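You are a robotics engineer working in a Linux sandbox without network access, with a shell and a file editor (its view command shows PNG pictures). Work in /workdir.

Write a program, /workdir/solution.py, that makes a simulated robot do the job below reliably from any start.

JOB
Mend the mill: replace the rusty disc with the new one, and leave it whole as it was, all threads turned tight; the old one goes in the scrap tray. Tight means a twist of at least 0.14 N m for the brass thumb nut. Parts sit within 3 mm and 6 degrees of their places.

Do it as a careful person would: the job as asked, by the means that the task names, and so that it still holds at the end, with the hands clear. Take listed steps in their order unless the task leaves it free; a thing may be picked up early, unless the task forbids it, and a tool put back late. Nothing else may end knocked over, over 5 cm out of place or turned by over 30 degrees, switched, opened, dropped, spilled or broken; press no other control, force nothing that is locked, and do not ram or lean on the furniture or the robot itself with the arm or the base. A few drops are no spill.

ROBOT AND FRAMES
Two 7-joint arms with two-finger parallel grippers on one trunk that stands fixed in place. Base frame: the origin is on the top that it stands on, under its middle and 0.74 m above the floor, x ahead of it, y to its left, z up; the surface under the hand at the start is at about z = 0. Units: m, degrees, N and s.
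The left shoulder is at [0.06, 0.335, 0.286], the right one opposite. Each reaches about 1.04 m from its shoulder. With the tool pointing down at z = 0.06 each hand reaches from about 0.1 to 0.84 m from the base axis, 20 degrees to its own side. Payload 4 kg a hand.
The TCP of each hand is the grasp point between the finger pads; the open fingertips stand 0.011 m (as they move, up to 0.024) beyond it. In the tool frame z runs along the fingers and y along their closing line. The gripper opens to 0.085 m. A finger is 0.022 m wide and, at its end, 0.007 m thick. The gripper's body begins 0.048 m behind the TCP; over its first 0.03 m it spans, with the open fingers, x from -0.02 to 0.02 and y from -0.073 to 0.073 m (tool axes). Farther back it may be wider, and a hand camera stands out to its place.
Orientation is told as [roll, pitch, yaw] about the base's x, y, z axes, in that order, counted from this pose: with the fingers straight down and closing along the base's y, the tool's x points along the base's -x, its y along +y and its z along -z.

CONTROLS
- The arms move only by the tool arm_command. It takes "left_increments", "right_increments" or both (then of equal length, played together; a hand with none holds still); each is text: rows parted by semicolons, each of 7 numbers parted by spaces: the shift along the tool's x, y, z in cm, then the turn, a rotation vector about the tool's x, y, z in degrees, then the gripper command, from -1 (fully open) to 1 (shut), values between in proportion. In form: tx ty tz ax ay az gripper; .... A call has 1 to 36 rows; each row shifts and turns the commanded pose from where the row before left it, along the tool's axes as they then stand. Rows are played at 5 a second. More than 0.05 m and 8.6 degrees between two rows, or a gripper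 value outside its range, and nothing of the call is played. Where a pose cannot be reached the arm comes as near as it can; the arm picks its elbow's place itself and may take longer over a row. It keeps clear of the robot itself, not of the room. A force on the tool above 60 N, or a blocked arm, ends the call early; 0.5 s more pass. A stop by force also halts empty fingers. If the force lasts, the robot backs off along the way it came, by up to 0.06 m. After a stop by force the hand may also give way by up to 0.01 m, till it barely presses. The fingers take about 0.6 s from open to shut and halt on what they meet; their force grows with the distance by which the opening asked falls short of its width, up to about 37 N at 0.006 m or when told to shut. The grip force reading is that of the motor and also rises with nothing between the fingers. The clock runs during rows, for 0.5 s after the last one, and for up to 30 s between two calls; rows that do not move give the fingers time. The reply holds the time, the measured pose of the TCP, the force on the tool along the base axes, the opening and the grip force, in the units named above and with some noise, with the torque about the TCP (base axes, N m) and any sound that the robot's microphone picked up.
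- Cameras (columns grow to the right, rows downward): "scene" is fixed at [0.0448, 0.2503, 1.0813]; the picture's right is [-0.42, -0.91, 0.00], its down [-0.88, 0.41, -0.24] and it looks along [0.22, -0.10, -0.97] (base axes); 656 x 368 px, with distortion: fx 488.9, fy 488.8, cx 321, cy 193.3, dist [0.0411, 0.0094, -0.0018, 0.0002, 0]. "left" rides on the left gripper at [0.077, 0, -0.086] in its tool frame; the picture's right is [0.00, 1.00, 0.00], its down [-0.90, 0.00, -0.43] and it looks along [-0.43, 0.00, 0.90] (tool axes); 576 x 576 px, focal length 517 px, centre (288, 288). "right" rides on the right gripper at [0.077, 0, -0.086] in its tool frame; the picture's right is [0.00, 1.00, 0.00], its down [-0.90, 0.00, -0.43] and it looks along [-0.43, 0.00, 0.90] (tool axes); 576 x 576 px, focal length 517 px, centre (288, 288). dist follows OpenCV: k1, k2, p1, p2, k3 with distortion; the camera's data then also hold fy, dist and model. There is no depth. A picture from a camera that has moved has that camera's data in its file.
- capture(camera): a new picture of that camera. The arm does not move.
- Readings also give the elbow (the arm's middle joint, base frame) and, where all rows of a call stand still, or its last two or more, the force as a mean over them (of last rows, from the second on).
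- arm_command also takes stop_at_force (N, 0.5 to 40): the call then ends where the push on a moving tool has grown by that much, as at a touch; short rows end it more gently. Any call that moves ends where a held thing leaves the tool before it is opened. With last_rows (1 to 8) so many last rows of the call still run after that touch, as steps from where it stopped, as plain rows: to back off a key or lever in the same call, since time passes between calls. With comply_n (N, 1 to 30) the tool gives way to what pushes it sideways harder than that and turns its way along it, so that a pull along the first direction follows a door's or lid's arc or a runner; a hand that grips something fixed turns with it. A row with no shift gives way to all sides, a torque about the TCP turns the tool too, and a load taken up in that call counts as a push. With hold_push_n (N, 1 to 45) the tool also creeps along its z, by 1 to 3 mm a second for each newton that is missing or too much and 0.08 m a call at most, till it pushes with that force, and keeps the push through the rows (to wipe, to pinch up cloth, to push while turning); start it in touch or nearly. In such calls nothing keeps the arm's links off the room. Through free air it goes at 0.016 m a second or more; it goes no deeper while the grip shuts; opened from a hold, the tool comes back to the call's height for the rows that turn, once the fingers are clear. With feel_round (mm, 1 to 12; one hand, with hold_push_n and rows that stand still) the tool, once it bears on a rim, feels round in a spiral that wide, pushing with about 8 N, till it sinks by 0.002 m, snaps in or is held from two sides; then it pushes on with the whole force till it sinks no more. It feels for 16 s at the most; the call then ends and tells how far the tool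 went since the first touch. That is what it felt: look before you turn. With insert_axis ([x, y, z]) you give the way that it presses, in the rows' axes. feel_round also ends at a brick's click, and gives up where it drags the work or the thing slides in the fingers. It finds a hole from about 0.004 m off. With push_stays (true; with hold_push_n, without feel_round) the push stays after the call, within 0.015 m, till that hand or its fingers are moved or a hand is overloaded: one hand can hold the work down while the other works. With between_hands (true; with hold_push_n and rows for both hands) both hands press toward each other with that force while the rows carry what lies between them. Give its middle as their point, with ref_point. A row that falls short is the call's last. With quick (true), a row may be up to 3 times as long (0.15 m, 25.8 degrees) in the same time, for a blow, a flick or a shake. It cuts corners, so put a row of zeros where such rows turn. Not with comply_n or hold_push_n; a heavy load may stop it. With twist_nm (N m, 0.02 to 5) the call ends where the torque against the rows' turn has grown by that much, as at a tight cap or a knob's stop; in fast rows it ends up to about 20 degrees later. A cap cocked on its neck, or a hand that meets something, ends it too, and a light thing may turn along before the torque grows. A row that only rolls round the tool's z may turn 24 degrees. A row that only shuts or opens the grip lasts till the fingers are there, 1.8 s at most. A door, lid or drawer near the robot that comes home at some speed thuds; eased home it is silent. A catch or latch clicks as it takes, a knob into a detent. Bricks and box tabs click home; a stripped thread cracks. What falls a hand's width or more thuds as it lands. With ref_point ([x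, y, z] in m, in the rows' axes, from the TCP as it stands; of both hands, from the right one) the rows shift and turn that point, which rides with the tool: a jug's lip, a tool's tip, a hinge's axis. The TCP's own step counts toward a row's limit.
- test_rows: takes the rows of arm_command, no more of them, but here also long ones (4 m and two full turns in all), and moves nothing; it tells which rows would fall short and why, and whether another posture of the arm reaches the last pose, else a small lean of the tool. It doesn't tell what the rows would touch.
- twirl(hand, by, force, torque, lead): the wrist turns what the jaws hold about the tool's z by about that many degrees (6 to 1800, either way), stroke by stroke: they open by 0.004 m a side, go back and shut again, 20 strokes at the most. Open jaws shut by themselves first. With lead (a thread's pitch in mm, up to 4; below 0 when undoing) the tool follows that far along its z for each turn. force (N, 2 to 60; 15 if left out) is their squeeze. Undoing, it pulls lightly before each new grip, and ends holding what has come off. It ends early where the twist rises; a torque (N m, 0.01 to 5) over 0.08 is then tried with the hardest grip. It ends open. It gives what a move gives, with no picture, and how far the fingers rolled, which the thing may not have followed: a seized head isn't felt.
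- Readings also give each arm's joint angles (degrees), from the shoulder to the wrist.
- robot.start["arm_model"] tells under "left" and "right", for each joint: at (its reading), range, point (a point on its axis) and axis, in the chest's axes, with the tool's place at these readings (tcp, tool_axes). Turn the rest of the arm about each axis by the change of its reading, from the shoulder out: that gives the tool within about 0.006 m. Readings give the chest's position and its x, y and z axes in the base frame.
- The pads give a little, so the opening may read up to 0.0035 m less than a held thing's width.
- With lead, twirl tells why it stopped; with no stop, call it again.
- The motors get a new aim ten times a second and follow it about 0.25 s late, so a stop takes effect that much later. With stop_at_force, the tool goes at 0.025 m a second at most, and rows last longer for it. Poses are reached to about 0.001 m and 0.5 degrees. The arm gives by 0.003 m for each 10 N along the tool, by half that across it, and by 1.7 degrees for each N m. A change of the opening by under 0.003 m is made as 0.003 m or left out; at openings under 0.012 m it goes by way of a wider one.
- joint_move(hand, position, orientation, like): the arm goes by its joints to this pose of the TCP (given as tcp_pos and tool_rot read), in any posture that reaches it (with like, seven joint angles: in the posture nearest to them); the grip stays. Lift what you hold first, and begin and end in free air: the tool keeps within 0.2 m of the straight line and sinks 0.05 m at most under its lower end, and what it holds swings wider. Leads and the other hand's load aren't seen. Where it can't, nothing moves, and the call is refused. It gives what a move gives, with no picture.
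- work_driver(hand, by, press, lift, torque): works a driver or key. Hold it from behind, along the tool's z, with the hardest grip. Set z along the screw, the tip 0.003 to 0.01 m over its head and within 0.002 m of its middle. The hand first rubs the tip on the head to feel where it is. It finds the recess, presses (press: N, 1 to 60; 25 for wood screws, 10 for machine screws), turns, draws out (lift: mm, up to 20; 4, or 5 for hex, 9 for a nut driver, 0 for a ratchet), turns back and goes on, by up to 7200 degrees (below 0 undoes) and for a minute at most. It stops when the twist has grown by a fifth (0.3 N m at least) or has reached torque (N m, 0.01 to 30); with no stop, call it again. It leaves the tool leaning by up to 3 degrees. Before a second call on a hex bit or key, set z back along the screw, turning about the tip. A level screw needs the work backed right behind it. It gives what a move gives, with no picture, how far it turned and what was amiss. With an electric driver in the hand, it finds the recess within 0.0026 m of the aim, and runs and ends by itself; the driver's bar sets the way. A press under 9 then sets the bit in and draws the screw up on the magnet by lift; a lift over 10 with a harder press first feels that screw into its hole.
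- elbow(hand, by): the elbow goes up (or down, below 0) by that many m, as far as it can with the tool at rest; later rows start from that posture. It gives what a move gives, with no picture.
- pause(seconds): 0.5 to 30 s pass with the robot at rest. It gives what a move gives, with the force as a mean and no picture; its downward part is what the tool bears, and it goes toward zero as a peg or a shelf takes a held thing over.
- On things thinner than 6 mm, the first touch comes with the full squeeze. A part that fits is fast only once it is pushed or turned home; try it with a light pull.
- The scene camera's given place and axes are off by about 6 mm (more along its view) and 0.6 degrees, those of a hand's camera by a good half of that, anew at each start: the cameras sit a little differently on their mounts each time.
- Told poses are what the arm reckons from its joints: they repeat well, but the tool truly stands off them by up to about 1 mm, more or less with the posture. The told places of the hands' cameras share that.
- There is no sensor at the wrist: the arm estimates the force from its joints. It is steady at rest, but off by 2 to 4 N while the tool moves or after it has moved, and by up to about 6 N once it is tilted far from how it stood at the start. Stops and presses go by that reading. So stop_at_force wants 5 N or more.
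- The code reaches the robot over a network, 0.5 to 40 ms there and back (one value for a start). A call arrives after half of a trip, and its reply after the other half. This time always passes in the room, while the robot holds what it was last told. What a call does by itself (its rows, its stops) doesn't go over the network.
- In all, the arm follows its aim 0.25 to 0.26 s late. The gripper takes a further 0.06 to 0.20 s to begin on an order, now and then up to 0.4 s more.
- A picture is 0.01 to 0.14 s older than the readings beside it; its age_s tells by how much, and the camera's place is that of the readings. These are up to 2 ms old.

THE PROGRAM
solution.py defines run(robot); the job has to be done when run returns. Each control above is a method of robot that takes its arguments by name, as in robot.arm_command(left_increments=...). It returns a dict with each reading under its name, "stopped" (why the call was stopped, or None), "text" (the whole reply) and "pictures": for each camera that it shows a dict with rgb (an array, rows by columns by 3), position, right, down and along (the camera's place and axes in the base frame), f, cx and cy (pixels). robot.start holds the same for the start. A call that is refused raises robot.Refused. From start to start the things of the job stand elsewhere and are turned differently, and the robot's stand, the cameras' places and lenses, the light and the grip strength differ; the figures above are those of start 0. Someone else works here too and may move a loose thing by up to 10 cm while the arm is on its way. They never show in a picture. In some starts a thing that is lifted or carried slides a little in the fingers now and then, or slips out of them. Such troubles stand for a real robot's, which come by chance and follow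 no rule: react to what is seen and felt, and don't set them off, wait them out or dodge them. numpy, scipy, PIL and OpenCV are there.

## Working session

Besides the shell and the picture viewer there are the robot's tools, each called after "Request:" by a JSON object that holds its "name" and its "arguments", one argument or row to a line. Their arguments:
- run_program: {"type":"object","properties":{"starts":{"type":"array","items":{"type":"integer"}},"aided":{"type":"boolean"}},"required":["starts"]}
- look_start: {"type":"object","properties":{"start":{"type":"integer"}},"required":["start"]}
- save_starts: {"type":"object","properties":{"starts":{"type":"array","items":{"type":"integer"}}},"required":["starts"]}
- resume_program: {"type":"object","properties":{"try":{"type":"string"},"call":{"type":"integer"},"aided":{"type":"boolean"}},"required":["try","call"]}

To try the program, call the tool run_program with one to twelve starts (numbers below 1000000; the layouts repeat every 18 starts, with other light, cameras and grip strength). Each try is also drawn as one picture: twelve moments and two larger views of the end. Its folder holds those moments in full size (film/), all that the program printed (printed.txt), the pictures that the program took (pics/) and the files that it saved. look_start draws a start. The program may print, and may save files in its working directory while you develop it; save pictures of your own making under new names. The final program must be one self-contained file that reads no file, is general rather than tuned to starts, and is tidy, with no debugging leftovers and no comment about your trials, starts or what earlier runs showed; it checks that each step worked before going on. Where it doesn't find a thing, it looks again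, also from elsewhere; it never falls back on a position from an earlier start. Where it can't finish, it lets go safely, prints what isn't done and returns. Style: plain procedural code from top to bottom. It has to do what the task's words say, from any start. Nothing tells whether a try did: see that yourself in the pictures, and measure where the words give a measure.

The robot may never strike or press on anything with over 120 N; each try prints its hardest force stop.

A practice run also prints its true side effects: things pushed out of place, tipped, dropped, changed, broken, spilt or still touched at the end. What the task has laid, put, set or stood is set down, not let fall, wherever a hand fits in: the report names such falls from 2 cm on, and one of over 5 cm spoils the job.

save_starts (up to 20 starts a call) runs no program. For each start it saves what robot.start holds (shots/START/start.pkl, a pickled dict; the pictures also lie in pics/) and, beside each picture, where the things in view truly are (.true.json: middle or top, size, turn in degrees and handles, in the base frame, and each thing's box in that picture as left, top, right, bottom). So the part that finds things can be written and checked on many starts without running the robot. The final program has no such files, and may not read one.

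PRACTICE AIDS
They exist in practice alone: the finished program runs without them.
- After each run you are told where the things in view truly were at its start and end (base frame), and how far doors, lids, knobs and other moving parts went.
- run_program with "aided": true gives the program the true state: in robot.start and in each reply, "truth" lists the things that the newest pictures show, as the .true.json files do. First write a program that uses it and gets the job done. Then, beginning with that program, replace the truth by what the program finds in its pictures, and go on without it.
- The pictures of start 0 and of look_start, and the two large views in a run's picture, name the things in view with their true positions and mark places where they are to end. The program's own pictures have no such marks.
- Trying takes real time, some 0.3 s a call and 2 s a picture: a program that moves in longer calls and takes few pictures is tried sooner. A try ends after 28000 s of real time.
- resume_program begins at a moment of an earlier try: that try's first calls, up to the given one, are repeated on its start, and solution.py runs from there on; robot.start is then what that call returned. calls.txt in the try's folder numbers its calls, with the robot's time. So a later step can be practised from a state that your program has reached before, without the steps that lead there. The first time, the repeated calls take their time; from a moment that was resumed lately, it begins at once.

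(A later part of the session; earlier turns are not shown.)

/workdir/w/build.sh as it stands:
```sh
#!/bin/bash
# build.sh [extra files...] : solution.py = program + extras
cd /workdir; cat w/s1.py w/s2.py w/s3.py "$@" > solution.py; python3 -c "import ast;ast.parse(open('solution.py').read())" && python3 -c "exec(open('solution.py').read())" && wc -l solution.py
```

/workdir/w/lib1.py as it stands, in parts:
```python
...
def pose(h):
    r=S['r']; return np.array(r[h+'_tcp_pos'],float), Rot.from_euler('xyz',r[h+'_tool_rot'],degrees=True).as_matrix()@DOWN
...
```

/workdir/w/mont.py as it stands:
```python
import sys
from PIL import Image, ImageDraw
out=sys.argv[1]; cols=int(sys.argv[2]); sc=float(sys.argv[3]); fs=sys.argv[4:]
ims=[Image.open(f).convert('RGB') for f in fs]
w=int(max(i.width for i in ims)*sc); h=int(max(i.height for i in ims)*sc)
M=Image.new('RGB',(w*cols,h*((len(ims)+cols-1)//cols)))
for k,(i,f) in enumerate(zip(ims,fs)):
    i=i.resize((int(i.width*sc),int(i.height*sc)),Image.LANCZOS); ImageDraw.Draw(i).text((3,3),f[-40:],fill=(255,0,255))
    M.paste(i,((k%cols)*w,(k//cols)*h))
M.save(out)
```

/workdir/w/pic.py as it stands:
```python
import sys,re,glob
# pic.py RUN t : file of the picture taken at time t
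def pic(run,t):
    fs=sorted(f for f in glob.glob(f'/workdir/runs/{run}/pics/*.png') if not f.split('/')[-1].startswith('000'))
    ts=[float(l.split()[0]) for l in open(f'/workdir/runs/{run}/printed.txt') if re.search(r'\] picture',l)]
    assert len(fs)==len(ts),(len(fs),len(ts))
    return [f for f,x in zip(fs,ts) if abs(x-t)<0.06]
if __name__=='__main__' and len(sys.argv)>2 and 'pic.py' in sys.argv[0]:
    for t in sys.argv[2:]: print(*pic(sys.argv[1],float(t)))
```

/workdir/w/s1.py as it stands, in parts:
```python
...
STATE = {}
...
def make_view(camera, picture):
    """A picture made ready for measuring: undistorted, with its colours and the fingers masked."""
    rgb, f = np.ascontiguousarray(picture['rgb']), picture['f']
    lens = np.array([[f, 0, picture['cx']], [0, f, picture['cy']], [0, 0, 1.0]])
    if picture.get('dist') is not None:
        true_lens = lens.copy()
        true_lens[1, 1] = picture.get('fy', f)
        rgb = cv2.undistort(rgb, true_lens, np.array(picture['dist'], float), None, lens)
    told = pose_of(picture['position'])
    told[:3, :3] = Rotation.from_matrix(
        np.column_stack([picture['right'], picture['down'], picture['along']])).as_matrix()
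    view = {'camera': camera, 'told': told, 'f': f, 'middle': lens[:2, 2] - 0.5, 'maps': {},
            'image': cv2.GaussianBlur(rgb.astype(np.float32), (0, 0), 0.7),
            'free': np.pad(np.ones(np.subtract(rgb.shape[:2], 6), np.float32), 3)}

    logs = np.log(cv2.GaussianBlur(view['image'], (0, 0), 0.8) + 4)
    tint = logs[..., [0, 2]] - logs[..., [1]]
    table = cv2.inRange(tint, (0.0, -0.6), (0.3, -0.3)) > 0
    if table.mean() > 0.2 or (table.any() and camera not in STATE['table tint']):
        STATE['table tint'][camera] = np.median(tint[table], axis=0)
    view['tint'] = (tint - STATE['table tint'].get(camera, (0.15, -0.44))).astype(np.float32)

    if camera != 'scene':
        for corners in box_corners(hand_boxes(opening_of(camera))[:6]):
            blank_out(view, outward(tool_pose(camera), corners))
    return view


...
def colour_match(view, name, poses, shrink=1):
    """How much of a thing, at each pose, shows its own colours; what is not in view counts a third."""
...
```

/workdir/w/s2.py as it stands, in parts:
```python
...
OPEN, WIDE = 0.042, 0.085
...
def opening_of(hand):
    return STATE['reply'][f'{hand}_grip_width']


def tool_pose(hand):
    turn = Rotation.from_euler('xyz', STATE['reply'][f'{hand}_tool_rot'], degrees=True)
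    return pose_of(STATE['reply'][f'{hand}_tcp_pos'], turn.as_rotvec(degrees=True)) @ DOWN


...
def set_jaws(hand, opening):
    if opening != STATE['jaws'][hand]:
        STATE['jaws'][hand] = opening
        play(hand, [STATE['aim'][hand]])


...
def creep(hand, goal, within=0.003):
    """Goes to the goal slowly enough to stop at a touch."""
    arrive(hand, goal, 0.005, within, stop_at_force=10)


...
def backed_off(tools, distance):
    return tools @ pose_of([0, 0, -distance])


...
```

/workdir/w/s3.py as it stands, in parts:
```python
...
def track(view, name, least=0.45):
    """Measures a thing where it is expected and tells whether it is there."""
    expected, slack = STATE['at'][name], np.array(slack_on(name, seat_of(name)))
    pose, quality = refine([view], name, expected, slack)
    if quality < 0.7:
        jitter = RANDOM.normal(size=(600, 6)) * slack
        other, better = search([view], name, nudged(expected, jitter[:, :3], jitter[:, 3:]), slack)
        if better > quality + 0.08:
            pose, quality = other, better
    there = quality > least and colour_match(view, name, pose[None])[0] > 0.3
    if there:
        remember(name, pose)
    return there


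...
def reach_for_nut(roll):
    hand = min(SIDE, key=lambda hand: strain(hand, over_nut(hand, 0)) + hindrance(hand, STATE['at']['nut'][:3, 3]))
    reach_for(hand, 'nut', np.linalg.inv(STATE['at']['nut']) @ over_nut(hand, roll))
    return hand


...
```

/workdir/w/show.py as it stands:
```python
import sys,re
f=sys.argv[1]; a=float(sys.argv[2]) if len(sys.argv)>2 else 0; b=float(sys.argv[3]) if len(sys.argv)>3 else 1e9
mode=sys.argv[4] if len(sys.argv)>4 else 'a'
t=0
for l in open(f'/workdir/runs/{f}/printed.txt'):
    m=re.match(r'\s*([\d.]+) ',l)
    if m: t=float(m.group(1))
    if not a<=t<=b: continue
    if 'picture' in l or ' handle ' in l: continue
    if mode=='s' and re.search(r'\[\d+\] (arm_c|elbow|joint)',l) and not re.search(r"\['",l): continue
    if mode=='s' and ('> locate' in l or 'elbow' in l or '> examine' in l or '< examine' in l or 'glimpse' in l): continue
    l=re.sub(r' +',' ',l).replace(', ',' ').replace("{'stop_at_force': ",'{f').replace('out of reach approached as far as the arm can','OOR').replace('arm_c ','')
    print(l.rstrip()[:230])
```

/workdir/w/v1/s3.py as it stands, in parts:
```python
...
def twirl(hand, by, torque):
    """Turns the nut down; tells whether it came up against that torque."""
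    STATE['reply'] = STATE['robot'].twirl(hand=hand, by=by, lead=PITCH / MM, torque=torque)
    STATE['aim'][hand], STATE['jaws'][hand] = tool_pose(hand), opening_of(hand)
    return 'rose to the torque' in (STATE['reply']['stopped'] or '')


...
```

```bash
cd /workdir && cat w/off.py | head -60; python3 w/mont.py /tmp/m.png 3 0.8 $(python3 w/pic.py 027_start4 854.2 871.5 916.8 962.0) $(python3 w/pic.py 027_start10 887.9 897.9); python3 w/pic.py 027_start4 854.2 871.5 916.8 962.0;  python3 w/pic.py 027_start10 887.9 897.9; python3 w/show.py 027_start10 886 899 a | cut -c1-200
```

```text
"""offline harness"""
import sys,json,glob,time,os
sys.path.insert(0,'/workdir/w'); import vis
exec(open('/workdir/w/s1.py').read())
CUR={}
def opening_of(h): return CUR['w']
def tool_pose(h): return CUR['tool']
def reset():
    STATE['table tint']={}; STATE['mount']={c:np.eye(4) for c in ('scene','left','right')}
reset()
def V(f,w=0.085):
    c=vis.load(f); cam=f.replace('.png','').split('_')[-1]
    if cam!='scene':
        A=np.column_stack([c['right'],c['down'],c['along']]); M=np.array([[0,1,0],[-0.903,0,-0.4296],[-0.4296,0,0.903]]).T
        T=np.eye(4); T[:3,:3]=Rotation.from_matrix(A@M.T).as_matrix(); T[:3,3]=c['position']-T[:3,:3]@[0.077,0,-0.086]
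        CUR.update(w=w,tool=T)
    v=make_view(cam,c); v['name']=f; v['tool']=CUR.get('tool'); return v
def overlay(v,things,mask=True):
    im=np.clip(v['image'],0,255).astype(np.uint8).copy()
    if mask: im[v['free']<0.5,2]=np.maximum(im[v['free']<0.5,2],110)
    for name,pose in things:
        if pose is None: continue
        _,px,n,shown,_=(a[0] for a in outline(v,name,pose[None])); o,f=edge_offsets(v,px,n,1.5)
        for u,g in zip(px[shown],(f&(abs(o)<0.9))[shown]): cv2.circle(im,(int(round(u[0])),int(round(u[1]))),1,(0,255,0) if g else (255,0,255),-1)
    return im
def fmt(p): return 'None' if p is None else '(%.1f %.1f %.1f yaw %.1f tilt %.1f)'%(*(p[:3,3]*1000),heading(p[:3,0]),tilt_of(p))
def truth_of(s):
    T={}
    for c in ('scene','left','right'):
        for t in json.load(open(f'/workdir/shots/{s}/pics/000_{c}.true.json'))['things']:
            if 'centre' in t: T[t['name']]=t
    return T
/workdir/runs/027_start4/pics/363_right.png
/workdir/runs/027_start4/pics/368_right.png
/workdir/runs/027_start4/pics/389_right.png
/workdir/runs/027_start4/pics/410_right.png
/workdir/runs/027_start10/pics/377_left.png
/workdir/runs/027_start10/pics/383_left.png
 886.6 [326] twirl l 1 {'by': 30 'lead': 1.25 'torque': 0.16} [257.5 146.2 135.7] [0.1 -0.1 -164.3] F [-0.8 -0.1 0.2] w 0.0455 q [25 12 -20 131 7 36 -66] e [144 297 697] ['fingers rolled: 0.0' 'stroke
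 887.9 [327] l 1 [257.4 146.2 135.6] [0.1 -0.1 -164.3] F [-1.0 -0.1 0.2] w 0.0425 q [25 12 -20 131 7 36 -66] e [144 297 697]
 887.9 - track [view mill 0.45] = True (257.0 145.6 0.0 y-112.1 t0.0) q 1.00 TRUE c(279 185 59) y-114.0 t0 z[0.0 0.118]
 887.9 - track [view nut 0.25] = True (256.8 145.6 106.8 y-112.1 t0.0) q 0.82 TRUE c(257 146 116) y154.0 t0 z[0.107 0.125]
 890.0 [329] l 8 [256.9 145.4 135.8] [-0.1 0.0 136.3] F [-1.4 0.5 0.1] w 0.0425 q [15 14 -33 131 13 37 -13] e [159 309 694]
 892.4 [330] l 9 [256.9 145.5 136.1] [0.1 -0.2 -163.3] F [-1.3 -0.7 -1.7] w 0.0425 q [26 12 -18 131 6 36 -66] e [141 296 696]
 894.2 [331] l 1 [256.7 145.9 136.0] [0.0 -0.2 -163.3] F [-1.1 1.4 -1.7] w 0.0292 q [26 12 -18 131 6 36 -66] e [141 296 696]
 896.5 [332] l 9 [256.9 145.8 134.7] [-0.2 -0.1 177.0] F [-0.8 3.8 4.3] w 0.0296 q [23 13 -22 131 8 36 -49] e [148 297 695]
 897.9 [333] l 1 [257.0 145.8 134.6] [-0.2 -0.1 177.1] F [-0.6 0.6 -0.6] w 0.0422 q [23 13 -22 131 8 36 -49] e [148 297 695]
 897.9 - track [view mill 0.45] = True (256.9 145.8 0.0 y-112.1 t0.0) q 1.00 TRUE c(279 185 59) y-114.0 t0 z[0.0 0.118]
 897.9 - track [view nut 0.25] = False (256.9 145.8 106.8 y-112.1 t0.0) q 0.87 TRUE c(257 146 116) y153.0 t0 z[0.107 0.125]
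 897.9 > recover [nut the nut is not where it was]
Trying again: the nut is not where it was.
```

View /tmp/m.png

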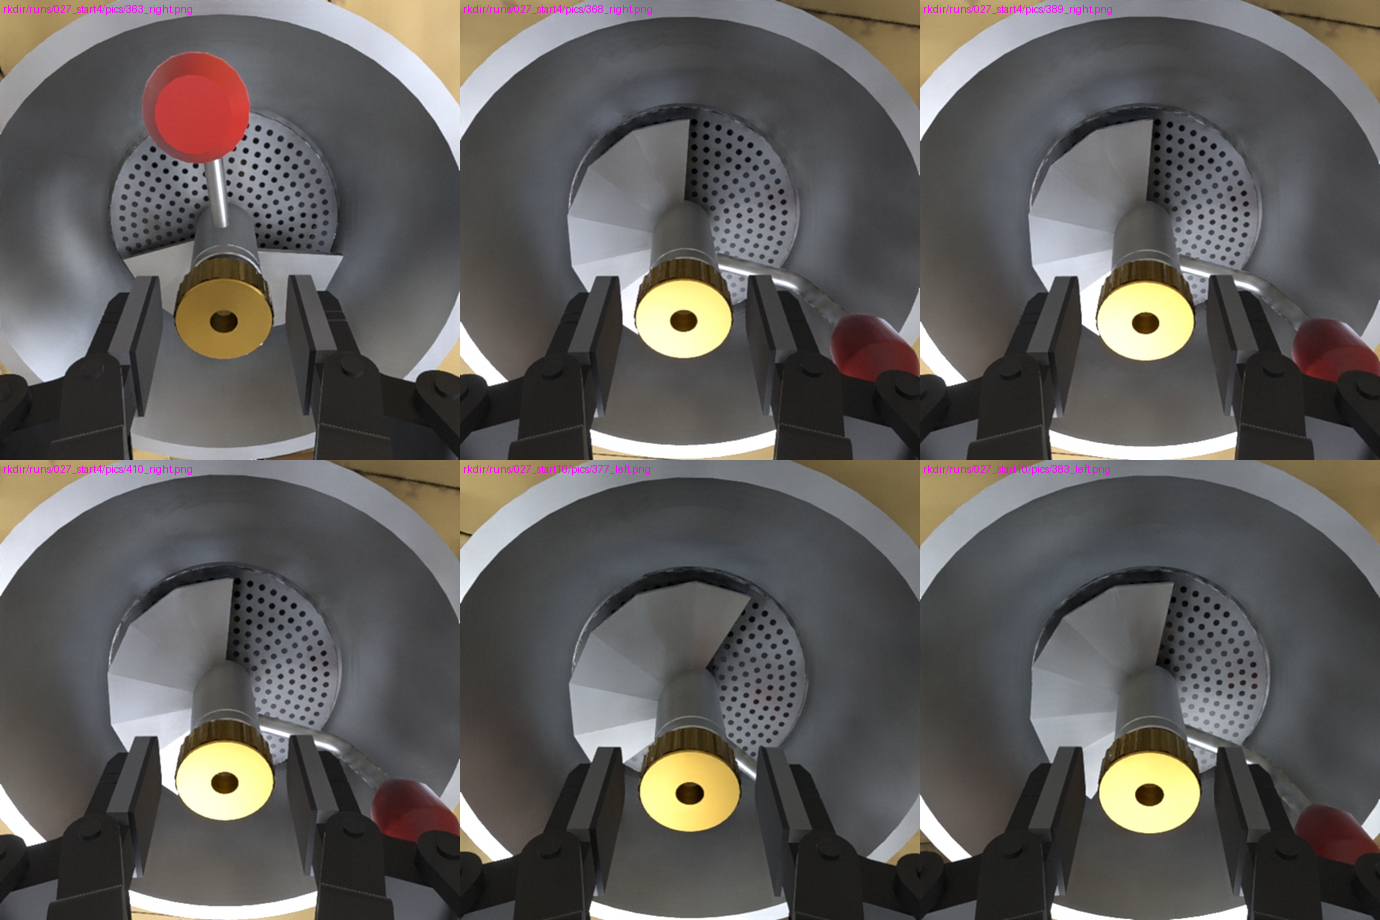

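```bash
cd /workdir && python3 - <<'EOF'
from PIL import Image; import numpy as np, glob
for f in ['027_start4/pics/368_right','027_start4/pics/389_right','027_start10/pics/383_left','027_start10/pics/377_left']:
    a=np.array(Image.open('runs/'+f+'.png').convert('RGB')).astype(int)
    print(f,[a[y,x].tolist() for y,x in ((400,245),(400,320),(430,283),(375,283),(340,283))])
# how often is the table that bright?
import cv2
mx=[]
for f in sorted(glob.glob('runs/02[27]_start*/pics/*.png'))[::7]+sorted(glob.glob('shots/*/pics/*.png')):
    a=np.array(Image.open(f).convert('RGB')).astype(int)
    m=(a[...,1]>240)&(a[...,2]<a[...,1]-30)
    mx.append((m.mean(),f))
mx.sort(reverse=True); print(mx[:12])
EOF
```

```text
027_start4/pics/368_right [[255, 255, 208], [253, 254, 161], [255, 255, 209], [254, 254, 161], [69, 52, 24]]
027_start4/pics/389_right [[253, 253, 220], [255, 255, 170], [253, 253, 219], [255, 255, 171], [59, 44, 17]]
027_start10/pics/383_left [[254, 255, 168], [253, 254, 148], [69, 42, 0], [255, 246, 135], [55, 42, 16]]
027_start10/pics/377_left [[255, 253, 147], [231, 191, 93], [74, 57, 4], [250, 209, 102], [67, 52, 23]]
[(np.float64(0.02117091049382716), 'runs/027_start4/pics/410_right.png'), (np.float64(0.005515769675925926), 'runs/027_start10/pics/408_left.png'), (np.float64(0.005265600887345679), 'runs/027_start4/pics/311_right.png'), (np.float64(0.002830222800925926), 'runs/022_start0/pics/035_left.png'), (np.float64(0.0027096595293209878), 'runs/027_start4/pics/294_right.png'), (np.float64(0.0001959153163580247), 'runs/022_start7/pics/153_left.png'), (np.float64(0.00017481674382716048), 'runs/027_start10/pics/111_left.png'), (np.float64(0.00016276041666666666), 'runs/027_start10/pics/040_left.png'), (np.float64(0.0001491251325556734), 'shots/6/pics/000_scene.png'),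 (np.float64(0.00012659143518518518), 'runs/022_start3/pics/099_left.png'), (np.float64(0.00010549286265432098), 'runs/022_start0/pics/079_left.png'), (np.float64(7.233796296296296e-05), 'runs/022_start3/pics/037_left.png')]
```

```bash
cd /workdir && python3 - <<'EOF'
s=open('w/s1.py').read()
s=s.replace("""    view['tint'] = (tint - STATE['table tint'].get(camera, (0.15, -0.44))).astype(np.float32)
""","""    view['tint'] = (tint - STATE['table tint'].get(camera, (0.15, -0.44))).astype(np.float32)
    # Brass in a glare looks pale, as its red and green are clipped.
    green, blue = view['image'][..., 1], view['image'][..., 2]
    view['tint'][(green > 235) & (blue < green - 12)] = (0, -1)
""")
open('w/s1.py','w').write(s)
s=open('w/s3.py').read()
s=s.replace("""    there = quality > least and colour_match(view, name, pose[None])[0] > 0.3
""","""    there = quality > 0.7 or (quality > least and colour_match(view, name, pose[None])[0] > 0.3)
""")
open('w/s3.py','w').write(s)
EOF
cat > w/epi.py <<'EOF'

_tighten = tighten
def tighten():
    ok = _tighten()
    if ok:
        hand = reach_for_nut(-40)
        for tq in (0.17, 0.2):
            r = STATE['robot'].twirl(hand=hand, by=-20, lead=-1.25, torque=tq); STATE['reply'] = r
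            print('UNDO TEST', tq, r['fingers rolled'], r['stopped'])
        STATE['aim'][hand], STATE['jaws'][hand] = tool_pose(hand), opening_of(hand)
        set_jaws(hand, OPEN); creep(hand, backed_off(STATE['aim'][hand], 0.08))
    return ok
EOF
grep -l "left the tool\|slipped out" runs/*/printed.txt runs/*/calls.txt 2>/dev/null; grep -h -m2 "left the tool\|slipped out" runs/*/printed.txt | cut -c1-220; ls runs; head -5 runs/027_start1/calls.txt
```

```text
runs/013_start11/printed.txt
runs/013_start13/printed.txt
runs/013_start5/printed.txt
runs/013_start8/printed.txt
STOPPED r t 27.5 [0.3006, -0.0805, 0.2006] [0.0, 0.2, -92.7] F [-1.1, 0.9, 0.4] T -0.18 w 0.0076 0.1 q [59, 12, 17, 114, -4, 53, 46] STOP ['heard: thud', 'stopped in row 5 (right hand): the held thing left the tool; the 
STOPPED r t 30.5 [0.3491, -0.0785, 0.1373] [-0.1, 0.1, -108.5] F [0.5, 1.3, -0.3] T -0.15 w 0.008 0.1 q [45, 22, 6, 113, -3, 44, 34] STOP ['stopped in row 4 (right hand): the held thing left the tool; the commanded pose 
STOPPED r t 15.9 [0.3398, -0.0606, 0.1753] [0.0, 0.0, -105.5] F [0.8, 0.3, -1.1] T 0.09 w 0.0087 0.0 q [53, 19, 12, 109, -5, 51, 36] STOP ['stopped in row 6 (right hand): the held thing left the tool; the commanded pose 
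STOPPED r t 15.4 [0.3738, -0.0202, 0.1305] [0.0, 0.1, -104.8] F [-0.1, -1.1, -0.9] T -0.02 w 0.0076 0.1 q [51, 29, 9, 102, -6, 48, 36] STOP ['stopped in row 4 (right hand): the held thing left the tool; the commanded pos
002_start0
003_start0
004_start0
005_start0
006_start0
007_start0
008_start0
009_start0
010_start0
011_start0
012_start0
013_start1
013_start10
013_start11
013_start12
013_start13
013_start2
013_start3
013_start5
013_start6
013_start7
013_start8
013_start9
014_start0
015_start0
016_start0
017_start0
018_start0
018_start1
018_start4
019_start0
019_start1
019_start4
020_start0
021_start4
022_start0
022_start11
022_start3
022_start7
023_start3
024_start3
025_start3
026_start3
027_start1
027_start10
027_start14
027_start4
1 0.1 s capture
2 8.7 s joint_move
3 13.1 s joint_move
4 15.9 s joint_move
5 15.9 s capture
```

```bash
cd /workdir && w/build.sh w/dbg.py w/epi.py
```

```text
1432 solution.py
```

Request:
{"name": "run_program", "arguments": {
  "starts": [5,8,13,2,6,9],
  "aided": true
}}

```text
start 5: the program ran to its end; ended at 867 s after 319 calls; force stops 0; side effects: none; picture: runs/028_start5/film.png
truly, at the start (base frame, m): food mill bowl middle [0.247, 0.201, 0.059], turned -100.0 degrees; new disc middle [0.34, -0.06, 0.025], turned -1.0 degrees; mill crank middle [0.233, 0.144, 0.098], turned -100.0 degrees; brass thumb nut middle [0.235, 0.157, 0.116], turned -100.0 degrees; rusty disc middle [0.235, 0.157, 0.075], turned -100.0 degrees; scrap tray top [0.26, -0.23, 0.004], turned -90.0 degrees; leaflet middle [0.53, 0.22, 0.133], turned -84.0 degrees; crank rest middle [0.27, 0.445, 0.03], turned -90.0 degrees; scrap tray middle [0.26, -0.23, 0.011], turned -90.0 degrees
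truly, at the end (base frame, m): food mill bowl middle [0.246, 0.199, 0.059], turned -100.0 degrees; new disc middle [0.234, 0.156, 0.075], turned 19.0 degrees; mill crank middle [0.232, 0.142, 0.098], turned -99.0 degrees; brass thumb nut middle [0.234, 0.155, 0.116], turned -163.0 degrees; rusty disc middle [0.26, -0.23, 0.029], turned -129.0 degrees; scrap tray top [0.26, -0.23, 0.004], turned -90.0 degrees; leaflet middle [0.53, 0.22, 0.133], turned -84.0 degrees; crank rest middle [0.27, 0.446, 0.03], turned -90.0 degrees; scrap tray middle [0.26, -0.23, 0.011], turned -90.0 degrees
 [19, 0, -24, 125, 0, 54, 41] e [55, 338, 707] 
 828.5   [309] arm_c l 2 {'stop_at_force': 10} [234.6, 154.9, 215.3] [-0.1, 0.0, 94.0] F [2.1, 2.1, -0.1] w 0.0423 q [19, 0, -24, 125, 0, 54, 41] e [55, 338, 707] 
 828.5   [310] picture left
 828.5   - track [view mill 0.45] = True (234.7 154.8 0.0 y-99.7 t0.0) q 1.00 TRUE c(246 199 59) y-100.0 t0 z[0.0, 0.118] 
 828.5   - track [view nut 0.25] = True (234.6 154.8 106.4 y-99.7 t0.0) q 0.82 TRUE c(234 155 116) y-175.0 t0 z[0.107, 0.125] 
 832.7   [311] arm_c l 18 {'stop_at_force': 10} [234.4, 154.7, 134.6] [-0.1, 0.0, 94.0] F [1.6, 1.7, -1.9] w 0.0423 q [23, 10, -24, 135, 7, 35, 32] e [130, 305, 699] 
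 832.7   [312] picture left
 832.7   - track [view nut 0.25] = True (234.7 155.5 105.9 y-99.7 t0.0) q 0.62 s0.75 TRUE c(234 155 116) y-175.0 t0 z[0.107, 0.125] 
 834.0   [313] arm_c l 2 {'stop_at_force': 10} [234.9, 155.2, 135.1] [-0.1, 0.0, 94.0] F [2.8, 1.4, 0.1] w 0.0423 q [23, 10, -24, 135, 7, 35, 32] e [129, 306, 700] 
 845.9 [314] twirl l 1 {'by': -20, 'lead': -1.25, 'torque': 0.17} [234.0, 155.0, 135.1] [0.0, 0.0, 95.4] F [1.6, 0.1, 1.2] w 0.0448 q [23, 10, -24, 135, 7, 35, 31] e [129, 306, 700] ['fingers rolled: -1.0', 'strokes: 2', 'stopped: the twist at the wrist rose to the torque asked for']
UNDO TEST 0.17 -1.0 the twist at the wrist rose to the torque asked for
 858.3 [315] twirl l 1 {'by': -20, 'lead': -1.25, 'torque': 0.2} [234.0, 155.0, 135.1] [0.0, 0.0, 98.4] F [0.3, 2.0, 0.4] w 0.0448 q [24, 10, -23, 135, 7, 35, 28] e [129, 306, 700] ['fingers rolled: -1.0', 'strokes: 2', 'stopped: the twist at the wrist rose to the torque asked for']
UNDO TEST 0.2 -1.0 the twist at the wrist rose to the torque asked for
 859.5 [316] arm_c l 1  [234.0, 154.9, 135.1] [0.0, 0.0, 98.4] F [0.3, 2.1, 0.6] w 0.0417 q [24, 10, -23, 135, 7, 35, 28] e [130, 305, 700] 
 863.6 [317] arm_c l 18 {'stop_at_force': 10} [234.4, 155.1, 215.0] [-0.1, 0.0, 98.4] F [1.2, 0.5, 0.0] w 0.0417 q [20, 0, -23, 126, 0, 54, 37] e [54, 338, 707] 
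The mill is mended.
 863.6 > withdraw [] 
 863.6   > park [left [[0.235 0.155 0.   ] [0.234 0.155 0.05 ] [ 0.261 -0.23   0.   ] [0.27  0.445 0.   ] [0.235 0.156 0.055] [0.235 0.156 0.106] [ 0.26  -0.23   0.004]]] 
 865.4     [318] joint l 1  [326.3, 219.5, 297.7] [-0.1, 0.0, 139.4] F [0.5, 0.8, 0.6] w 0.0417 q [9, -1, -12, 109, 0, 71, 18] e [51, 336, 707] 
 867.1     [319] joint l 1  [365.0, 330.4, 380.3] [0.2, 0.1, -180.0] F [0.9, 0.1, 0.4] w 0.0417 q [-1, -1, -1, 94, 0, 86, 0] e [50, 334, 705]

start 8: the program ran to its end; ended at 898 s after 326 calls; force stops 0; side effects: none; picture: runs/028_start8/film.png
truly, at the start (base frame, m): food mill bowl middle [0.3, 0.219, 0.059], turned -98.0 degrees; new disc middle [0.374, -0.02, 0.025], turned -126.0 degrees; mill crank middle [0.287, 0.163, 0.098], turned -98.0 degrees; brass thumb nut middle [0.289, 0.175, 0.116], turned -98.0 degrees; rusty disc middle [0.289, 0.176, 0.075], turned -98.0 degrees; scrap tray top [0.36, -0.23, 0.004], turned -90.0 degrees; leaflet middle [0.586, 0.105, 0.133], turned -95.0 degrees; crank rest middle [0.37, 0.445, 0.03], turned -90.0 degrees; scrap tray middle [0.36, -0.23, 0.011], turned -90.0 degrees
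truly, at the end (base frame, m): food mill bowl middle [0.298, 0.217, 0.059], turned -99.0 degrees; new disc middle [0.287, 0.173, 0.075], turned -105.0 degrees; mill crank middle [0.285, 0.16, 0.098], turned -99.0 degrees; brass thumb nut middle [0.287, 0.173, 0.116], turned 52.0 degrees; rusty disc middle [0.36, -0.23, 0.029], turned -144.0 degrees; scrap tray top [0.36, -0.23, 0.004], turned -90.0 degrees; crank rest middle [0.37, 0.445, 0.03], turned -90.0 degrees; scrap tray middle [0.36, -0.23, 0.011], turned -90.0 degrees; leaflet middle [0.586, 0.105, 0.133], turned -95.0 degrees
w 0.0423 q [11, 3, -23, 122, 1, 54, -41] e [84, 331, 705] 
 854.6 < tighten  = True  2.6s
 854.6 > reach_for [left nut (0.0 0.2 29.0 y23.1 t180.0)] 
 859.4   [316] joint l 1  [286.5, 173.1, 215.6] [-0.1, 0.0, 104.2] F [-0.5, 0.2, 0.2] w 0.0423 q [25, 2, -9, 122, 0, 54, 40] e [80, 326, 706] 
 860.4   [317] arm_c l 2 {'stop_at_force': 10} [286.5, 173.1, 215.6] [-0.1, 0.0, 104.2] F [-0.5, 0.2, 0.2] w 0.0423 q [25, 2, -9, 122, 0, 54, 40] e [80, 326, 706] 
 860.4   [318] picture left
 860.4   - track [view mill 0.45] = True (286.2 172.6 0.0 y-98.8 t0.0) q 1.00 TRUE c(298 217 59) y-99.0 t0 z[0.0, 0.118] 
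 860.4   - track [view nut 0.25] = True (286.1 172.6 106.2 y-98.8 t0.0) q 0.78 TRUE c(287 173 116) y23.0 t0 z[0.107, 0.125] 
 864.5   [319] arm_c l 18 {'stop_at_force': 10} [285.7, 172.2, 135.3] [-0.1, 0.0, 104.2] F [-0.5, 0.2, -0.1] w 0.0423 q [27, 12, -9, 131, 3, 36, 37] e [143, 293, 697] 
 864.5   [320] picture left
 864.5   - track [view nut 0.25] = True (286.4 173.1 106.1 y-98.8 t0.0) q 0.70 s0.83 TRUE c(287 173 116) y23.0 t0 z[0.107, 0.125] 
 865.9   [321] arm_c l 2 {'stop_at_force': 10} [286.4, 173.4, 135.4] [-0.1, 0.0, 104.3] F [-1.1, -0.2, 0.0] w 0.0423 q [26, 12, -9, 131, 3, 36, 37] e [142, 294, 697] 
 877.5 [322] twirl l 1 {'by': -20, 'lead': -1.25, 'torque': 0.17} [286.3, 173.2, 135.4] [-0.1, 0.0, 105.8] F [-2.1, 0.4, 1.5] w 0.0444 q [26, 12, -8, 131, 3, 36, 36] e [142, 294, 697] ['fingers rolled: -2.0', 'strokes: 2', 'stopped: the twist at the wrist rose to the torque asked for']
UNDO TEST 0.17 -2.0 the twist at the wrist rose to the torque asked for
 890.4 [323] twirl l 1 {'by': -20, 'lead': -1.25, 'torque': 0.2} [286.2, 173.2, 135.4] [-0.1, 0.0, 125.7] F [-1.0, -0.6, 1.4] w 0.0444 q [26, 12, -8, 131, 3, 36, 15] e [141, 294, 697] ['fingers rolled: -20.0', 'strokes: 2']
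UNDO TEST 0.2 -20.0 None
 891.6 [324] arm_c l 1  [286.2, 173.2, 135.4] [-0.1, 0.0, 125.7] F [-1.0, -0.6, 1.4] w 0.0413 q [26, 12, -8, 131, 3, 36, 15] e [141, 294, 697] 
 895.5 [325] arm_c l 17 {'stop_at_force': 10} [286.1, 173.4, 216.0] [-0.2, 0.0, 125.7] F [-1.8, -1.6, -1.1] w 0.0413 q [25, 2, -9, 122, 0, 54, 18] e [78, 327, 705] 
The mill is mended.
 895.5 > withdraw [] 
 895.5   > park [left [[0.286 0.173 0.   ] [0.286 0.172 0.05 ] [ 0.361 -0.23   0.   ] [0.37  0.444 0.   ] [0.286 0.173 0.055] [0.286 0.173 0.106] [ 0.36  -0.231  0.004]]] 
 897.9     [326] joint l 1  [359.9, 335.0, 380.0] [0.2, 0.3, -180.0] F [-1.4, -0.3, -0.2] w 0.0413 q [7, -2, 8, 95, 0, 86, 0] e [45, 337, 705]

start 13: the program ran to its end; ended at 936 s after 352 calls; force stops 0; side effects: none; picture: runs/028_start13/film.png
truly, at the start (base frame, m): food mill bowl middle [0.267, 0.222, 0.059], turned -81.0 degrees; new disc middle [0.313, -0.035, 0.025], turned -82.0 degrees; mill crank middle [0.272, 0.164, 0.098], turned -81.0 degrees; brass thumb nut middle [0.27, 0.177, 0.116], turned -81.0 degrees; rusty disc middle [0.27, 0.177, 0.075], turned -81.0 degrees; scrap tray top [0.26, -0.23, 0.004], turned -90.0 degrees; leaflet middle [0.53, 0.176, 0.133], turned -94.0 degrees; crank rest middle [0.27, 0.445, 0.03], turned -90.0 degrees; scrap tray middle [0.26, -0.23, 0.011], turned -90.0 degrees
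truly, at the end (base frame, m): food mill bowl middle [0.269, 0.22, 0.059], turned -81.0 degrees; new disc middle [0.271, 0.176, 0.075], turned -54.0 degrees; mill crank middle [0.273, 0.162, 0.098], turned -82.0 degrees; brass thumb nut middle [0.271, 0.175, 0.116], turned -167.0 degrees; rusty disc middle [0.26, -0.229, 0.029], turned -126.0 degrees; scrap tray top [0.26, -0.23, 0.004], turned -90.0 degrees; leaflet middle [0.53, 0.176, 0.133], turned -94.0 degrees; crank rest middle [0.271, 0.446, 0.03], turned -90.0 degrees; scrap tray middle [0.26, -0.23, 0.011], turned -90.0 degrees
 nut (0.0 0.4 29.0 y3.3 t180.0)] 
 897.2   [342] joint l 1  [271.8, 174.9, 214.7] [-0.2, 0.0, 102.9] F [-0.7, 0.4, -0.4] w 0.0421 q [29, 1, -7, 124, 0, 54, 40] e [68, 332, 706] 
 898.1   [343] arm_c l 2 {'stop_at_force': 10} [271.8, 174.9, 214.7] [-0.2, 0.0, 102.9] F [-0.7, 0.4, -0.5] w 0.0421 q [29, 1, -7, 124, 0, 54, 40] e [68, 332, 706] 
 898.1   [344] picture left
 898.1   - track [view mill 0.45] = True (271.5 174.7 0.0 y-80.5 t0.0) q 0.98 TRUE c(268 220 59) y-81.0 t0 z[0.0, 0.118] 
 898.1   - track [view nut 0.25] = True (271.5 175.1 104.8 y-80.5 t0.0) q 0.70 s0.79 TRUE c(271 175 116) y-173.0 t0 z[0.107, 0.125] 
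 902.7   [345] arm_c l 18 {'stop_at_force': 10} [271.8, 175.5, 133.9] [-0.2, 0.0, 103.0] F [0.4, -0.2, 0.9] w 0.0421 q [29, 11, -7, 133, 2, 35, 38] e [132, 295, 698] 
 902.7   [346] picture left
 902.7   - track [view nut 0.25] = True (272.0 175.2 106.4 y-80.5 t0.0) q 0.42 s0.71 TRUE c(271 175 116) y-173.0 t0 z[0.107, 0.125] 
 904.0   [347] arm_c l 2 {'stop_at_force': 10} [272.4, 175.2, 135.5] [-0.2, 0.0, 103.0] F [0.0, -0.9, 0.2] w 0.0421 q [29, 10, -7, 133, 2, 35, 38] e [131, 296, 699] 
 916.3 [348] twirl l 1 {'by': -20, 'lead': -1.25, 'torque': 0.17} [271.2, 175.5, 135.1] [0.0, 0.0, 112.8] F [0.8, 0.1, 0.1] w 0.0453 q [30, 10, -5, 133, 1, 35, 29] e [130, 293, 699] ['fingers rolled: -1.0', 'strokes: 2', 'stopped: the twist at the wrist rose to the torque asked for']
UNDO TEST 0.17 -1.0 the twist at the wrist rose to the torque asked for
 928.0 [349] twirl l 1 {'by': -20, 'lead': -1.25, 'torque': 0.2} [271.3, 175.3, 135.0] [0.0, -0.1, 116.0] F [0.2, -0.2, -1.1] w 0.0444 q [31, 10, -5, 133, 1, 35, 26] e [130, 293, 699] ['fingers rolled: -2.0', 'strokes: 2', 'stopped: the twist at the wrist rose to the torque asked for']
UNDO TEST 0.2 -2.0 the twist at the wrist rose to the torque asked for
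 929.2 [350] arm_c l 1  [271.3, 175.3, 134.9] [0.0, -0.1, 116.0] F [0.3, -0.2, -1.1] w 0.0412 q [31, 10, -5, 133, 1, 35, 26] e [130, 293, 699] 
 933.4 [351] arm_c l 18 {'stop_at_force': 10} [271.0, 175.0, 215.3] [0.0, 0.0, 116.0] F [0.5, 0.1, -0.8] w 0.0412 q [29, 0, -6, 124, 0, 54, 27] e [68, 332, 707] 
The mill is mended.
 933.4 > withdraw [] 
 933.4   > park [left [[0.272 0.175 0.   ] [0.272 0.175 0.05 ] [ 0.261 -0.23   0.   ] [0.271 0.446 0.   ] [0.271 0.175 0.055] [0.272 0.175 0.106] [ 0.26  -0.229  0.004]]] 
 935.7     [352] joint l 1  [360.4, 335.8, 380.0] [0.2, 0.1, 179.8] F [-0.4, -1.3, -0.3] w 0.0412 q [11, -2, 12, 95, 0, 86, 1] e [46, 338, 706]

start 2: the program ran to its end; ended at 864 s after 324 calls; force stops 0; side effects: none; picture: runs/028_start2/film.png
truly, at the start (base frame, m): food mill bowl middle [0.328, 0.206, 0.059], turned -112.0 degrees; new disc middle [0.401, -0.061, 0.025], turned -90.0 degrees; mill crank middle [0.303, 0.154, 0.098], turned -112.0 degrees; brass thumb nut middle [0.307, 0.166, 0.116], turned -112.0 degrees; rusty disc middle [0.307, 0.166, 0.075], turned -112.0 degrees; scrap tray top [0.36, -0.23, 0.004], turned -90.0 degrees; crank rest middle [0.37, 0.445, 0.03], turned -90.0 degrees; leaflet middle [0.654, 0.079, 0.133], turned -86.0 degrees; scrap tray middle [0.36, -0.23, 0.011], turned -90.0 degrees
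truly, at the end (base frame, m): food mill bowl middle [0.322, 0.2, 0.059], turned -117.0 degrees; new disc middle [0.299, 0.162, 0.075], turned -63.0 degrees; mill crank middle [0.293, 0.15, 0.098], turned -114.0 degrees; brass thumb nut middle [0.298, 0.162, 0.116], turned 170.0 degrees; rusty disc middle [0.36, -0.23, 0.029], turned -169.0 degrees; scrap tray top [0.36, -0.23, 0.004], turned -90.0 degrees; scrap tray middle [0.36, -0.23, 0.011], turned -90.0 degrees; crank rest middle [0.372, 0.446, 0.03], turned -90.0 degrees
9.0 y35.6 t180.0)] 
 829.4   [313] joint l 1  [296.6, 162.8, 215.4] [0.2, -0.1, 104.5] F [2.1, -1.4, 0.1] w 0.0424 q [28, 4, -6, 120, 0, 55, 39] e [92, 318, 705] 
 830.3   [314] arm_c l 2 {'stop_at_force': 10} [296.6, 162.8, 215.4] [0.2, -0.1, 104.5] F [2.1, -1.7, 0.3] w 0.0424 q [28, 4, -6, 120, 0, 55, 39] e [92, 318, 705] 
 830.3   [315] picture left
 830.3   - track [view mill 0.45] = True (296.9 163.7 0.0 y-111.0 t0.0) q 1.00 TRUE c(322 200 59) y-117.0 t0 z[0.0, 0.118] 
 830.3   - track [view nut 0.25] = True (296.8 163.7 106.3 y-111.0 t0.0) q 0.88 TRUE c(298 162 116) y142.0 t0 z[0.107, 0.125] 
 834.5   [316] arm_c l 18 {'stop_at_force': 10} [296.7, 163.7, 135.6] [0.3, 0.0, 104.5] F [1.0, -1.0, 1.8] w 0.0424 q [34, 13, 0, 128, 0, 37, 40] e [145, 279, 695] 
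 834.5   [317] picture left
 834.5   - track [view nut 0.25] = True (296.8 163.7 106.3 y-111.0 t0.0) q 0.80 TRUE c(298 162 116) y142.0 t0 z[0.107, 0.125] 
 835.4   [318] arm_c l 2 {'stop_at_force': 10} [296.8, 163.6, 135.8] [0.3, 0.0, 104.5] F [1.1, -1.2, 1.7] w 0.0424 q [34, 13, 0, 128, 0, 37, 40] e [145, 279, 695] 
 847.3 [319] twirl l 1 {'by': -20, 'lead': -1.25, 'torque': 0.17} [296.8, 163.7, 135.8] [0.2, 0.1, 105.8] F [-0.3, -0.6, 0.8] w 0.0444 q [34, 13, 0, 129, 0, 37, 39] e [145, 279, 695] ['fingers rolled: -1.0', 'strokes: 2', 'stopped: the twist at the wrist rose to the torque asked for']
UNDO TEST 0.17 -1.0 the twist at the wrist rose to the torque asked for
 853.0 [320] twirl l 1 {'by': -20, 'lead': -1.25, 'torque': 0.2} [296.6, 163.5, 135.8] [0.1, 0.1, 125.7] F [0.0, -1.3, 0.5] w 0.0444 q [33, 13, -1, 129, 0, 37, 19] e [145, 280, 694] ['fingers rolled: -20.0', 'strokes: 1']
UNDO TEST 0.2 -20.0 None
 854.2 [321] arm_c l 1  [296.6, 163.5, 135.8] [0.1, 0.1, 125.7] F [0.0, -1.4, 0.4] w 0.0412 q [33, 13, -1, 129, 0, 37, 19] e [145, 280, 694] 
 858.4 [322] arm_c l 18 {'stop_at_force': 10} [296.7, 163.8, 215.7] [0.1, 0.0, 125.8] F [0.5, 0.9, 0.4] w 0.0412 q [32, 4, -2, 120, 0, 55, 19] e [89, 317, 705] 
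The mill is mended.
 858.4 > withdraw [] 
 858.4   > park [left [[0.297 0.164 0.   ] [0.297 0.164 0.05 ] [ 0.36  -0.229  0.   ] [0.369 0.446 0.   ] [0.298 0.165 0.055] [0.297 0.164 0.106] [ 0.36  -0.229  0.004]]] 
 860.7     [323] joint l 1  [367.4, 353.6, 298.1] [0.0, 0.2, 175.5] F [1.6, -0.4, 0.8] w 0.0412 q [11, 0, 16, 107, 0, 71, 9] e [69, 333, 707] 
 863.9     [324] joint l 1  [276.9, 539.4, 380.0] [0.1, 0.0, -134.8] F [1.1, -1.2, 1.2] w 0.0412 q [-37, -1, 7, 95, 0, 86, -1] e [45, 327, 706]

start 6: the program ran to its end; ended at 1091 s after 417 calls; force stops 0; side effects: none; picture: runs/028_start6/film.png
truly, at the start (base frame, m): food mill bowl middle [0.238, 0.222, 0.059], turned -86.0 degrees; new disc middle [0.299, -0.001, 0.025], turned -80.0 degrees; mill crank middle [0.238, 0.164, 0.098], turned -86.0 degrees; brass thumb nut middle [0.237, 0.177, 0.116], turned -86.0 degrees; rusty disc middle [0.237, 0.177, 0.075], turned -86.0 degrees; scrap tray top [0.31, -0.18, 0.004], turned -90.0 degrees; crank rest middle [0.32, 0.495, 0.03], turned -90.0 degrees; leaflet middle [0.496, 0.151, 0.133], turned -84.0 degrees; scrap tray middle [0.31, -0.18, 0.011], turned -90.0 degrees
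truly, at the end (base frame, m): food mill bowl middle [0.238, 0.222, 0.059], turned -89.0 degrees; new disc middle [0.234, 0.177, 0.075], turned -89.0 degrees; mill crank middle [0.235, 0.163, 0.098], turned -89.0 degrees; brass thumb nut middle [0.235, 0.176, 0.116], turned -177.0 degrees; rusty disc middle [0.311, -0.18, 0.029], turned -126.0 degrees; scrap tray top [0.31, -0.18, 0.004], turned -90.0 degrees; leaflet middle [0.496, 0.151, 0.133], turned -84.0 degrees; scrap tray middle [0.31, -0.18, 0.011], turned -90.0 degrees; crank rest middle [0.327, 0.504, 0.03], turned -96.0 degrees
[40, -2, 0, 128, 0, 55, 41] e [47, 348, 705] 
1053.9   [407] arm_c l 2 {'stop_at_force': 10} [236.4, 174.7, 215.7] [0.1, -0.2, 97.6] F [-2.2, 0.6, -2.5] w 0.042 q [40, -2, 0, 128, 0, 55, 41] e [47, 348, 705] 
1053.9   [408] picture left
1053.9   - track [view mill 0.45] = True (236.3 175.3 0.0 y-86.5 t0.0) q 0.99 TRUE c(237 222 59) y-87.0 t0 z[0.0, 0.118] 
1053.9   - track [view nut 0.25] = True (236.2 175.3 106.5 y-86.5 t0.0) q 0.84 TRUE c(235 176 116) y-178.0 t0 z[0.107, 0.125] 
1058.1   [409] arm_c l 18 {'stop_at_force': 10} [236.1, 175.2, 135.5] [0.1, -0.2, 97.6] F [-1.3, 0.5, -0.4] w 0.042 q [40, 7, 0, 137, 0, 35, 41] e [105, 298, 703] 
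1058.1   [410] picture left
1058.1   - track [view nut 0.25] = True (235.8 175.5 105.9 y-86.5 t0.0) q 0.66 s0.82 TRUE c(235 176 116) y-178.0 t0 z[0.107, 0.125] 
1059.4   [411] arm_c l 2 {'stop_at_force': 10} [236.2, 175.2, 135.5] [0.1, -0.2, 97.6] F [-1.3, 0.5, -0.5] w 0.042 q [40, 7, 0, 137, 0, 35, 41] e [105, 298, 703] 
1071.0 [412] twirl l 1 {'by': -20, 'lead': -1.25, 'torque': 0.17} [235.0, 175.2, 134.2] [0.0, -0.2, 99.2] F [-1.2, -0.4, -1.1] w 0.0445 q [40, 7, -1, 137, 0, 34, 39] e [105, 298, 703] ['fingers rolled: -2.0', 'strokes: 2', 'stopped: the twist at the wrist rose to the torque asked for']
UNDO TEST 0.17 -2.0 the twist at the wrist rose to the torque asked for
1082.6 [413] twirl l 1 {'by': -20, 'lead': -1.25, 'torque': 0.2} [235.0, 175.3, 134.1] [0.0, -0.2, 105.7] F [-1.4, 1.2, -1.2] w 0.0445 q [40, 7, 0, 137, 0, 34, 32] e [106, 297, 703] ['fingers rolled: -2.0', 'strokes: 2', 'stopped: the twist at the wrist rose to the torque asked for']
UNDO TEST 0.2 -2.0 the twist at the wrist rose to the torque asked for
1083.3 [414] arm_c l 1  [235.0, 175.4, 134.1] [0.0, -0.2, 105.7] F [-1.3, 1.2, -1.2] w 0.0413 q [40, 7, 0, 137, 0, 34, 32] e [106, 297, 703] 
1087.4 [415] arm_c l 18 {'stop_at_force': 10} [235.7, 175.0, 214.5] [0.0, -0.2, 105.7] F [-0.3, 0.5, -2.5] w 0.0413 q [40, -2, -1, 128, 0, 54, 33] e [46, 348, 706] 
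The mill is mended.
1087.4 > withdraw [] 
1087.4   > park [left [[0.236 0.175 0.   ] [0.236 0.176 0.05 ] [ 0.311 -0.179  0.   ] [0.322 0.496 0.   ] [0.236 0.177 0.054] [0.236 0.176 0.106] [ 0.311 -0.179  0.004]]] 
1089.0     [416] joint l 1  [322.8, 233.0, 297.1] [0.2, -0.1, 142.7] F [-2.3, -0.3, -2.6] w 0.0413 q [28, -2, 8, 111, 0, 71, 17] e [47, 342, 706] 
1091.0     [417] joint l 1  [362.1, 334.4, 380.4] [0.1, 0.0, 179.9] F [-0.6, -0.3, -3.4] w 0.0413 q [2, -1, 3, 94, 0, 87, 1] e [48, 336, 706]

start 9: the program ran to its end; ended at 926 s after 344 calls; force stops 0; side effects: none; picture: runs/028_start9/film.png
truly, at the start (base frame, m): food mill bowl middle [0.337, 0.204, 0.059], turned -103.0 degrees; new disc middle [0.24, -0.025, 0.025], turned 88.0 degrees; mill crank middle [0.32, 0.149, 0.098], turned -103.0 degrees; brass thumb nut middle [0.323, 0.161, 0.116], turned -103.0 degrees; rusty disc middle [0.323, 0.161, 0.075], turned -103.0 degrees; scrap tray top [0.31, -0.18, 0.004], turned -90.0 degrees; leaflet middle [0.603, 0.151, 0.133], turned -97.0 degrees; crank rest middle [0.32, 0.495, 0.03], turned -90.0 degrees; scrap tray middle [0.31, -0.18, 0.011], turned -90.0 degrees
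truly, at the end (base frame, m): food mill bowl middle [0.336, 0.202, 0.059], turned -103.0 degrees; new disc middle [0.321, 0.16, 0.075], turned 90.0 degrees; mill crank middle [0.318, 0.146, 0.098], turned -103.0 degrees; brass thumb nut middle [0.321, 0.16, 0.116], turned 171.0 degrees; rusty disc middle [0.31, -0.18, 0.029], turned -135.0 degrees; scrap tray top [0.31, -0.18, 0.004], turned -90.0 degrees; crank rest middle [0.321, 0.496, 0.03], turned -90.0 degrees; scrap tray middle [0.31, -0.18, 0.011], turned -90.0 degrees; leaflet middle [0.603, 0.151, 0.133], turned -97.0 degrees
ut (-0.2 0.7 29.0 y26.8 t180.0)] 
 887.5   [334] joint l 1  [320.5, 158.9, 214.8] [-0.1, -0.1, 105.9] F [1.9, -0.2, 0.8] w 0.0416 q [32, 7, -1, 117, 0, 55, 40] e [108, 305, 703] 
 888.4   [335] arm_c l 2 {'stop_at_force': 10} [320.6, 159.0, 214.8] [-0.2, -0.1, 105.9] F [1.9, -0.3, 0.8] w 0.0416 q [32, 7, -1, 117, 0, 55, 40] e [108, 305, 703] 
 888.4   [336] picture left
 888.4   - track [view mill 0.45] = True (320.5 159.0 0.0 y-101.1 t0.0) q 1.00 TRUE c(336 202 59) y-103.0 t0 z[0.0, 0.118] 
 888.4   - track [view nut 0.25] = True (320.3 159.8 104.3 y-101.1 t0.0) q 0.52 s0.88 TRUE c(321 160 116) y166.0 t0 z[0.107, 0.125] 
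 892.8   [337] arm_c l 18 {'stop_at_force': 10} [320.9, 160.0, 133.3] [-0.1, -0.1, 105.9] F [3.2, -0.4, 2.3] w 0.0416 q [31, 16, -1, 125, 0, 38, 40] e [163, 273, 689] 
 892.8   [338] picture left
 892.8   - track [view nut 0.25] = True (320.3 159.8 105.8 y-101.1 t0.0) q 0.90 TRUE c(321 160 116) y166.0 t0 z[0.107, 0.125] 
 893.8   [339] arm_c l 2 {'stop_at_force': 10} [320.9, 159.9, 134.5] [-0.1, 0.0, 105.9] F [3.0, -2.2, 1.0] w 0.0416 q [31, 16, -1, 125, 0, 38, 40] e [162, 274, 690] 
 905.7 [340] twirl l 1 {'by': -20, 'lead': -1.25, 'torque': 0.17} [320.2, 159.5, 134.2] [-0.1, -0.1, 107.0] F [3.8, -2.1, 0.9] w 0.0451 q [31, 16, -1, 125, 1, 38, 38] e [162, 274, 690] ['fingers rolled: -1.0', 'strokes: 2', 'stopped: the twist at the wrist rose to the torque asked for']
UNDO TEST 0.17 -1.0 the twist at the wrist rose to the torque asked for
 917.7 [341] twirl l 1 {'by': -20, 'lead': -1.25, 'torque': 0.2} [320.2, 159.6, 134.1] [-0.2, -0.1, 108.2] F [2.4, -0.1, 0.8] w 0.0451 q [31, 16, -1, 125, 1, 38, 37] e [162, 274, 690] ['fingers rolled: 0.0', 'strokes: 2', 'stopped: the twist at the wrist rose to the torque asked for']
UNDO TEST 0.2 0.0 the twist at the wrist rose to the torque asked for
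 918.9 [342] arm_c l 1  [320.2, 159.6, 134.1] [-0.2, -0.1, 108.2] F [2.4, -0.2, 0.7] w 0.042 q [31, 16, -1, 125, 1, 38, 37] e [162, 274, 690] 
 923.0 [343] arm_c l 18 {'stop_at_force': 10} [319.2, 159.8, 213.9] [-0.2, -0.1, 108.2] F [2.1, -1.0, -0.2] w 0.042 q [31, 7, -2, 117, 0, 55, 37] e [108, 308, 703] 
The mill is mended.
 923.0 > withdraw [] 
 923.0   > park [left [[0.321 0.159 0.   ] [0.32  0.159 0.05 ] [ 0.311 -0.18   0.   ] [0.321 0.495 0.   ] [0.32  0.16  0.055] [0.32  0.16  0.106] [ 0.31  -0.18   0.004]]] 
 925.6     [344] joint l 1  [362.7, 334.7, 380.0] [0.1, 0.1, -180.0] F [2.4, -0.7, 0.9] w 0.042 q [14, -2, 14, 95, 0, 86, 0] e [48, 339, 706]
```

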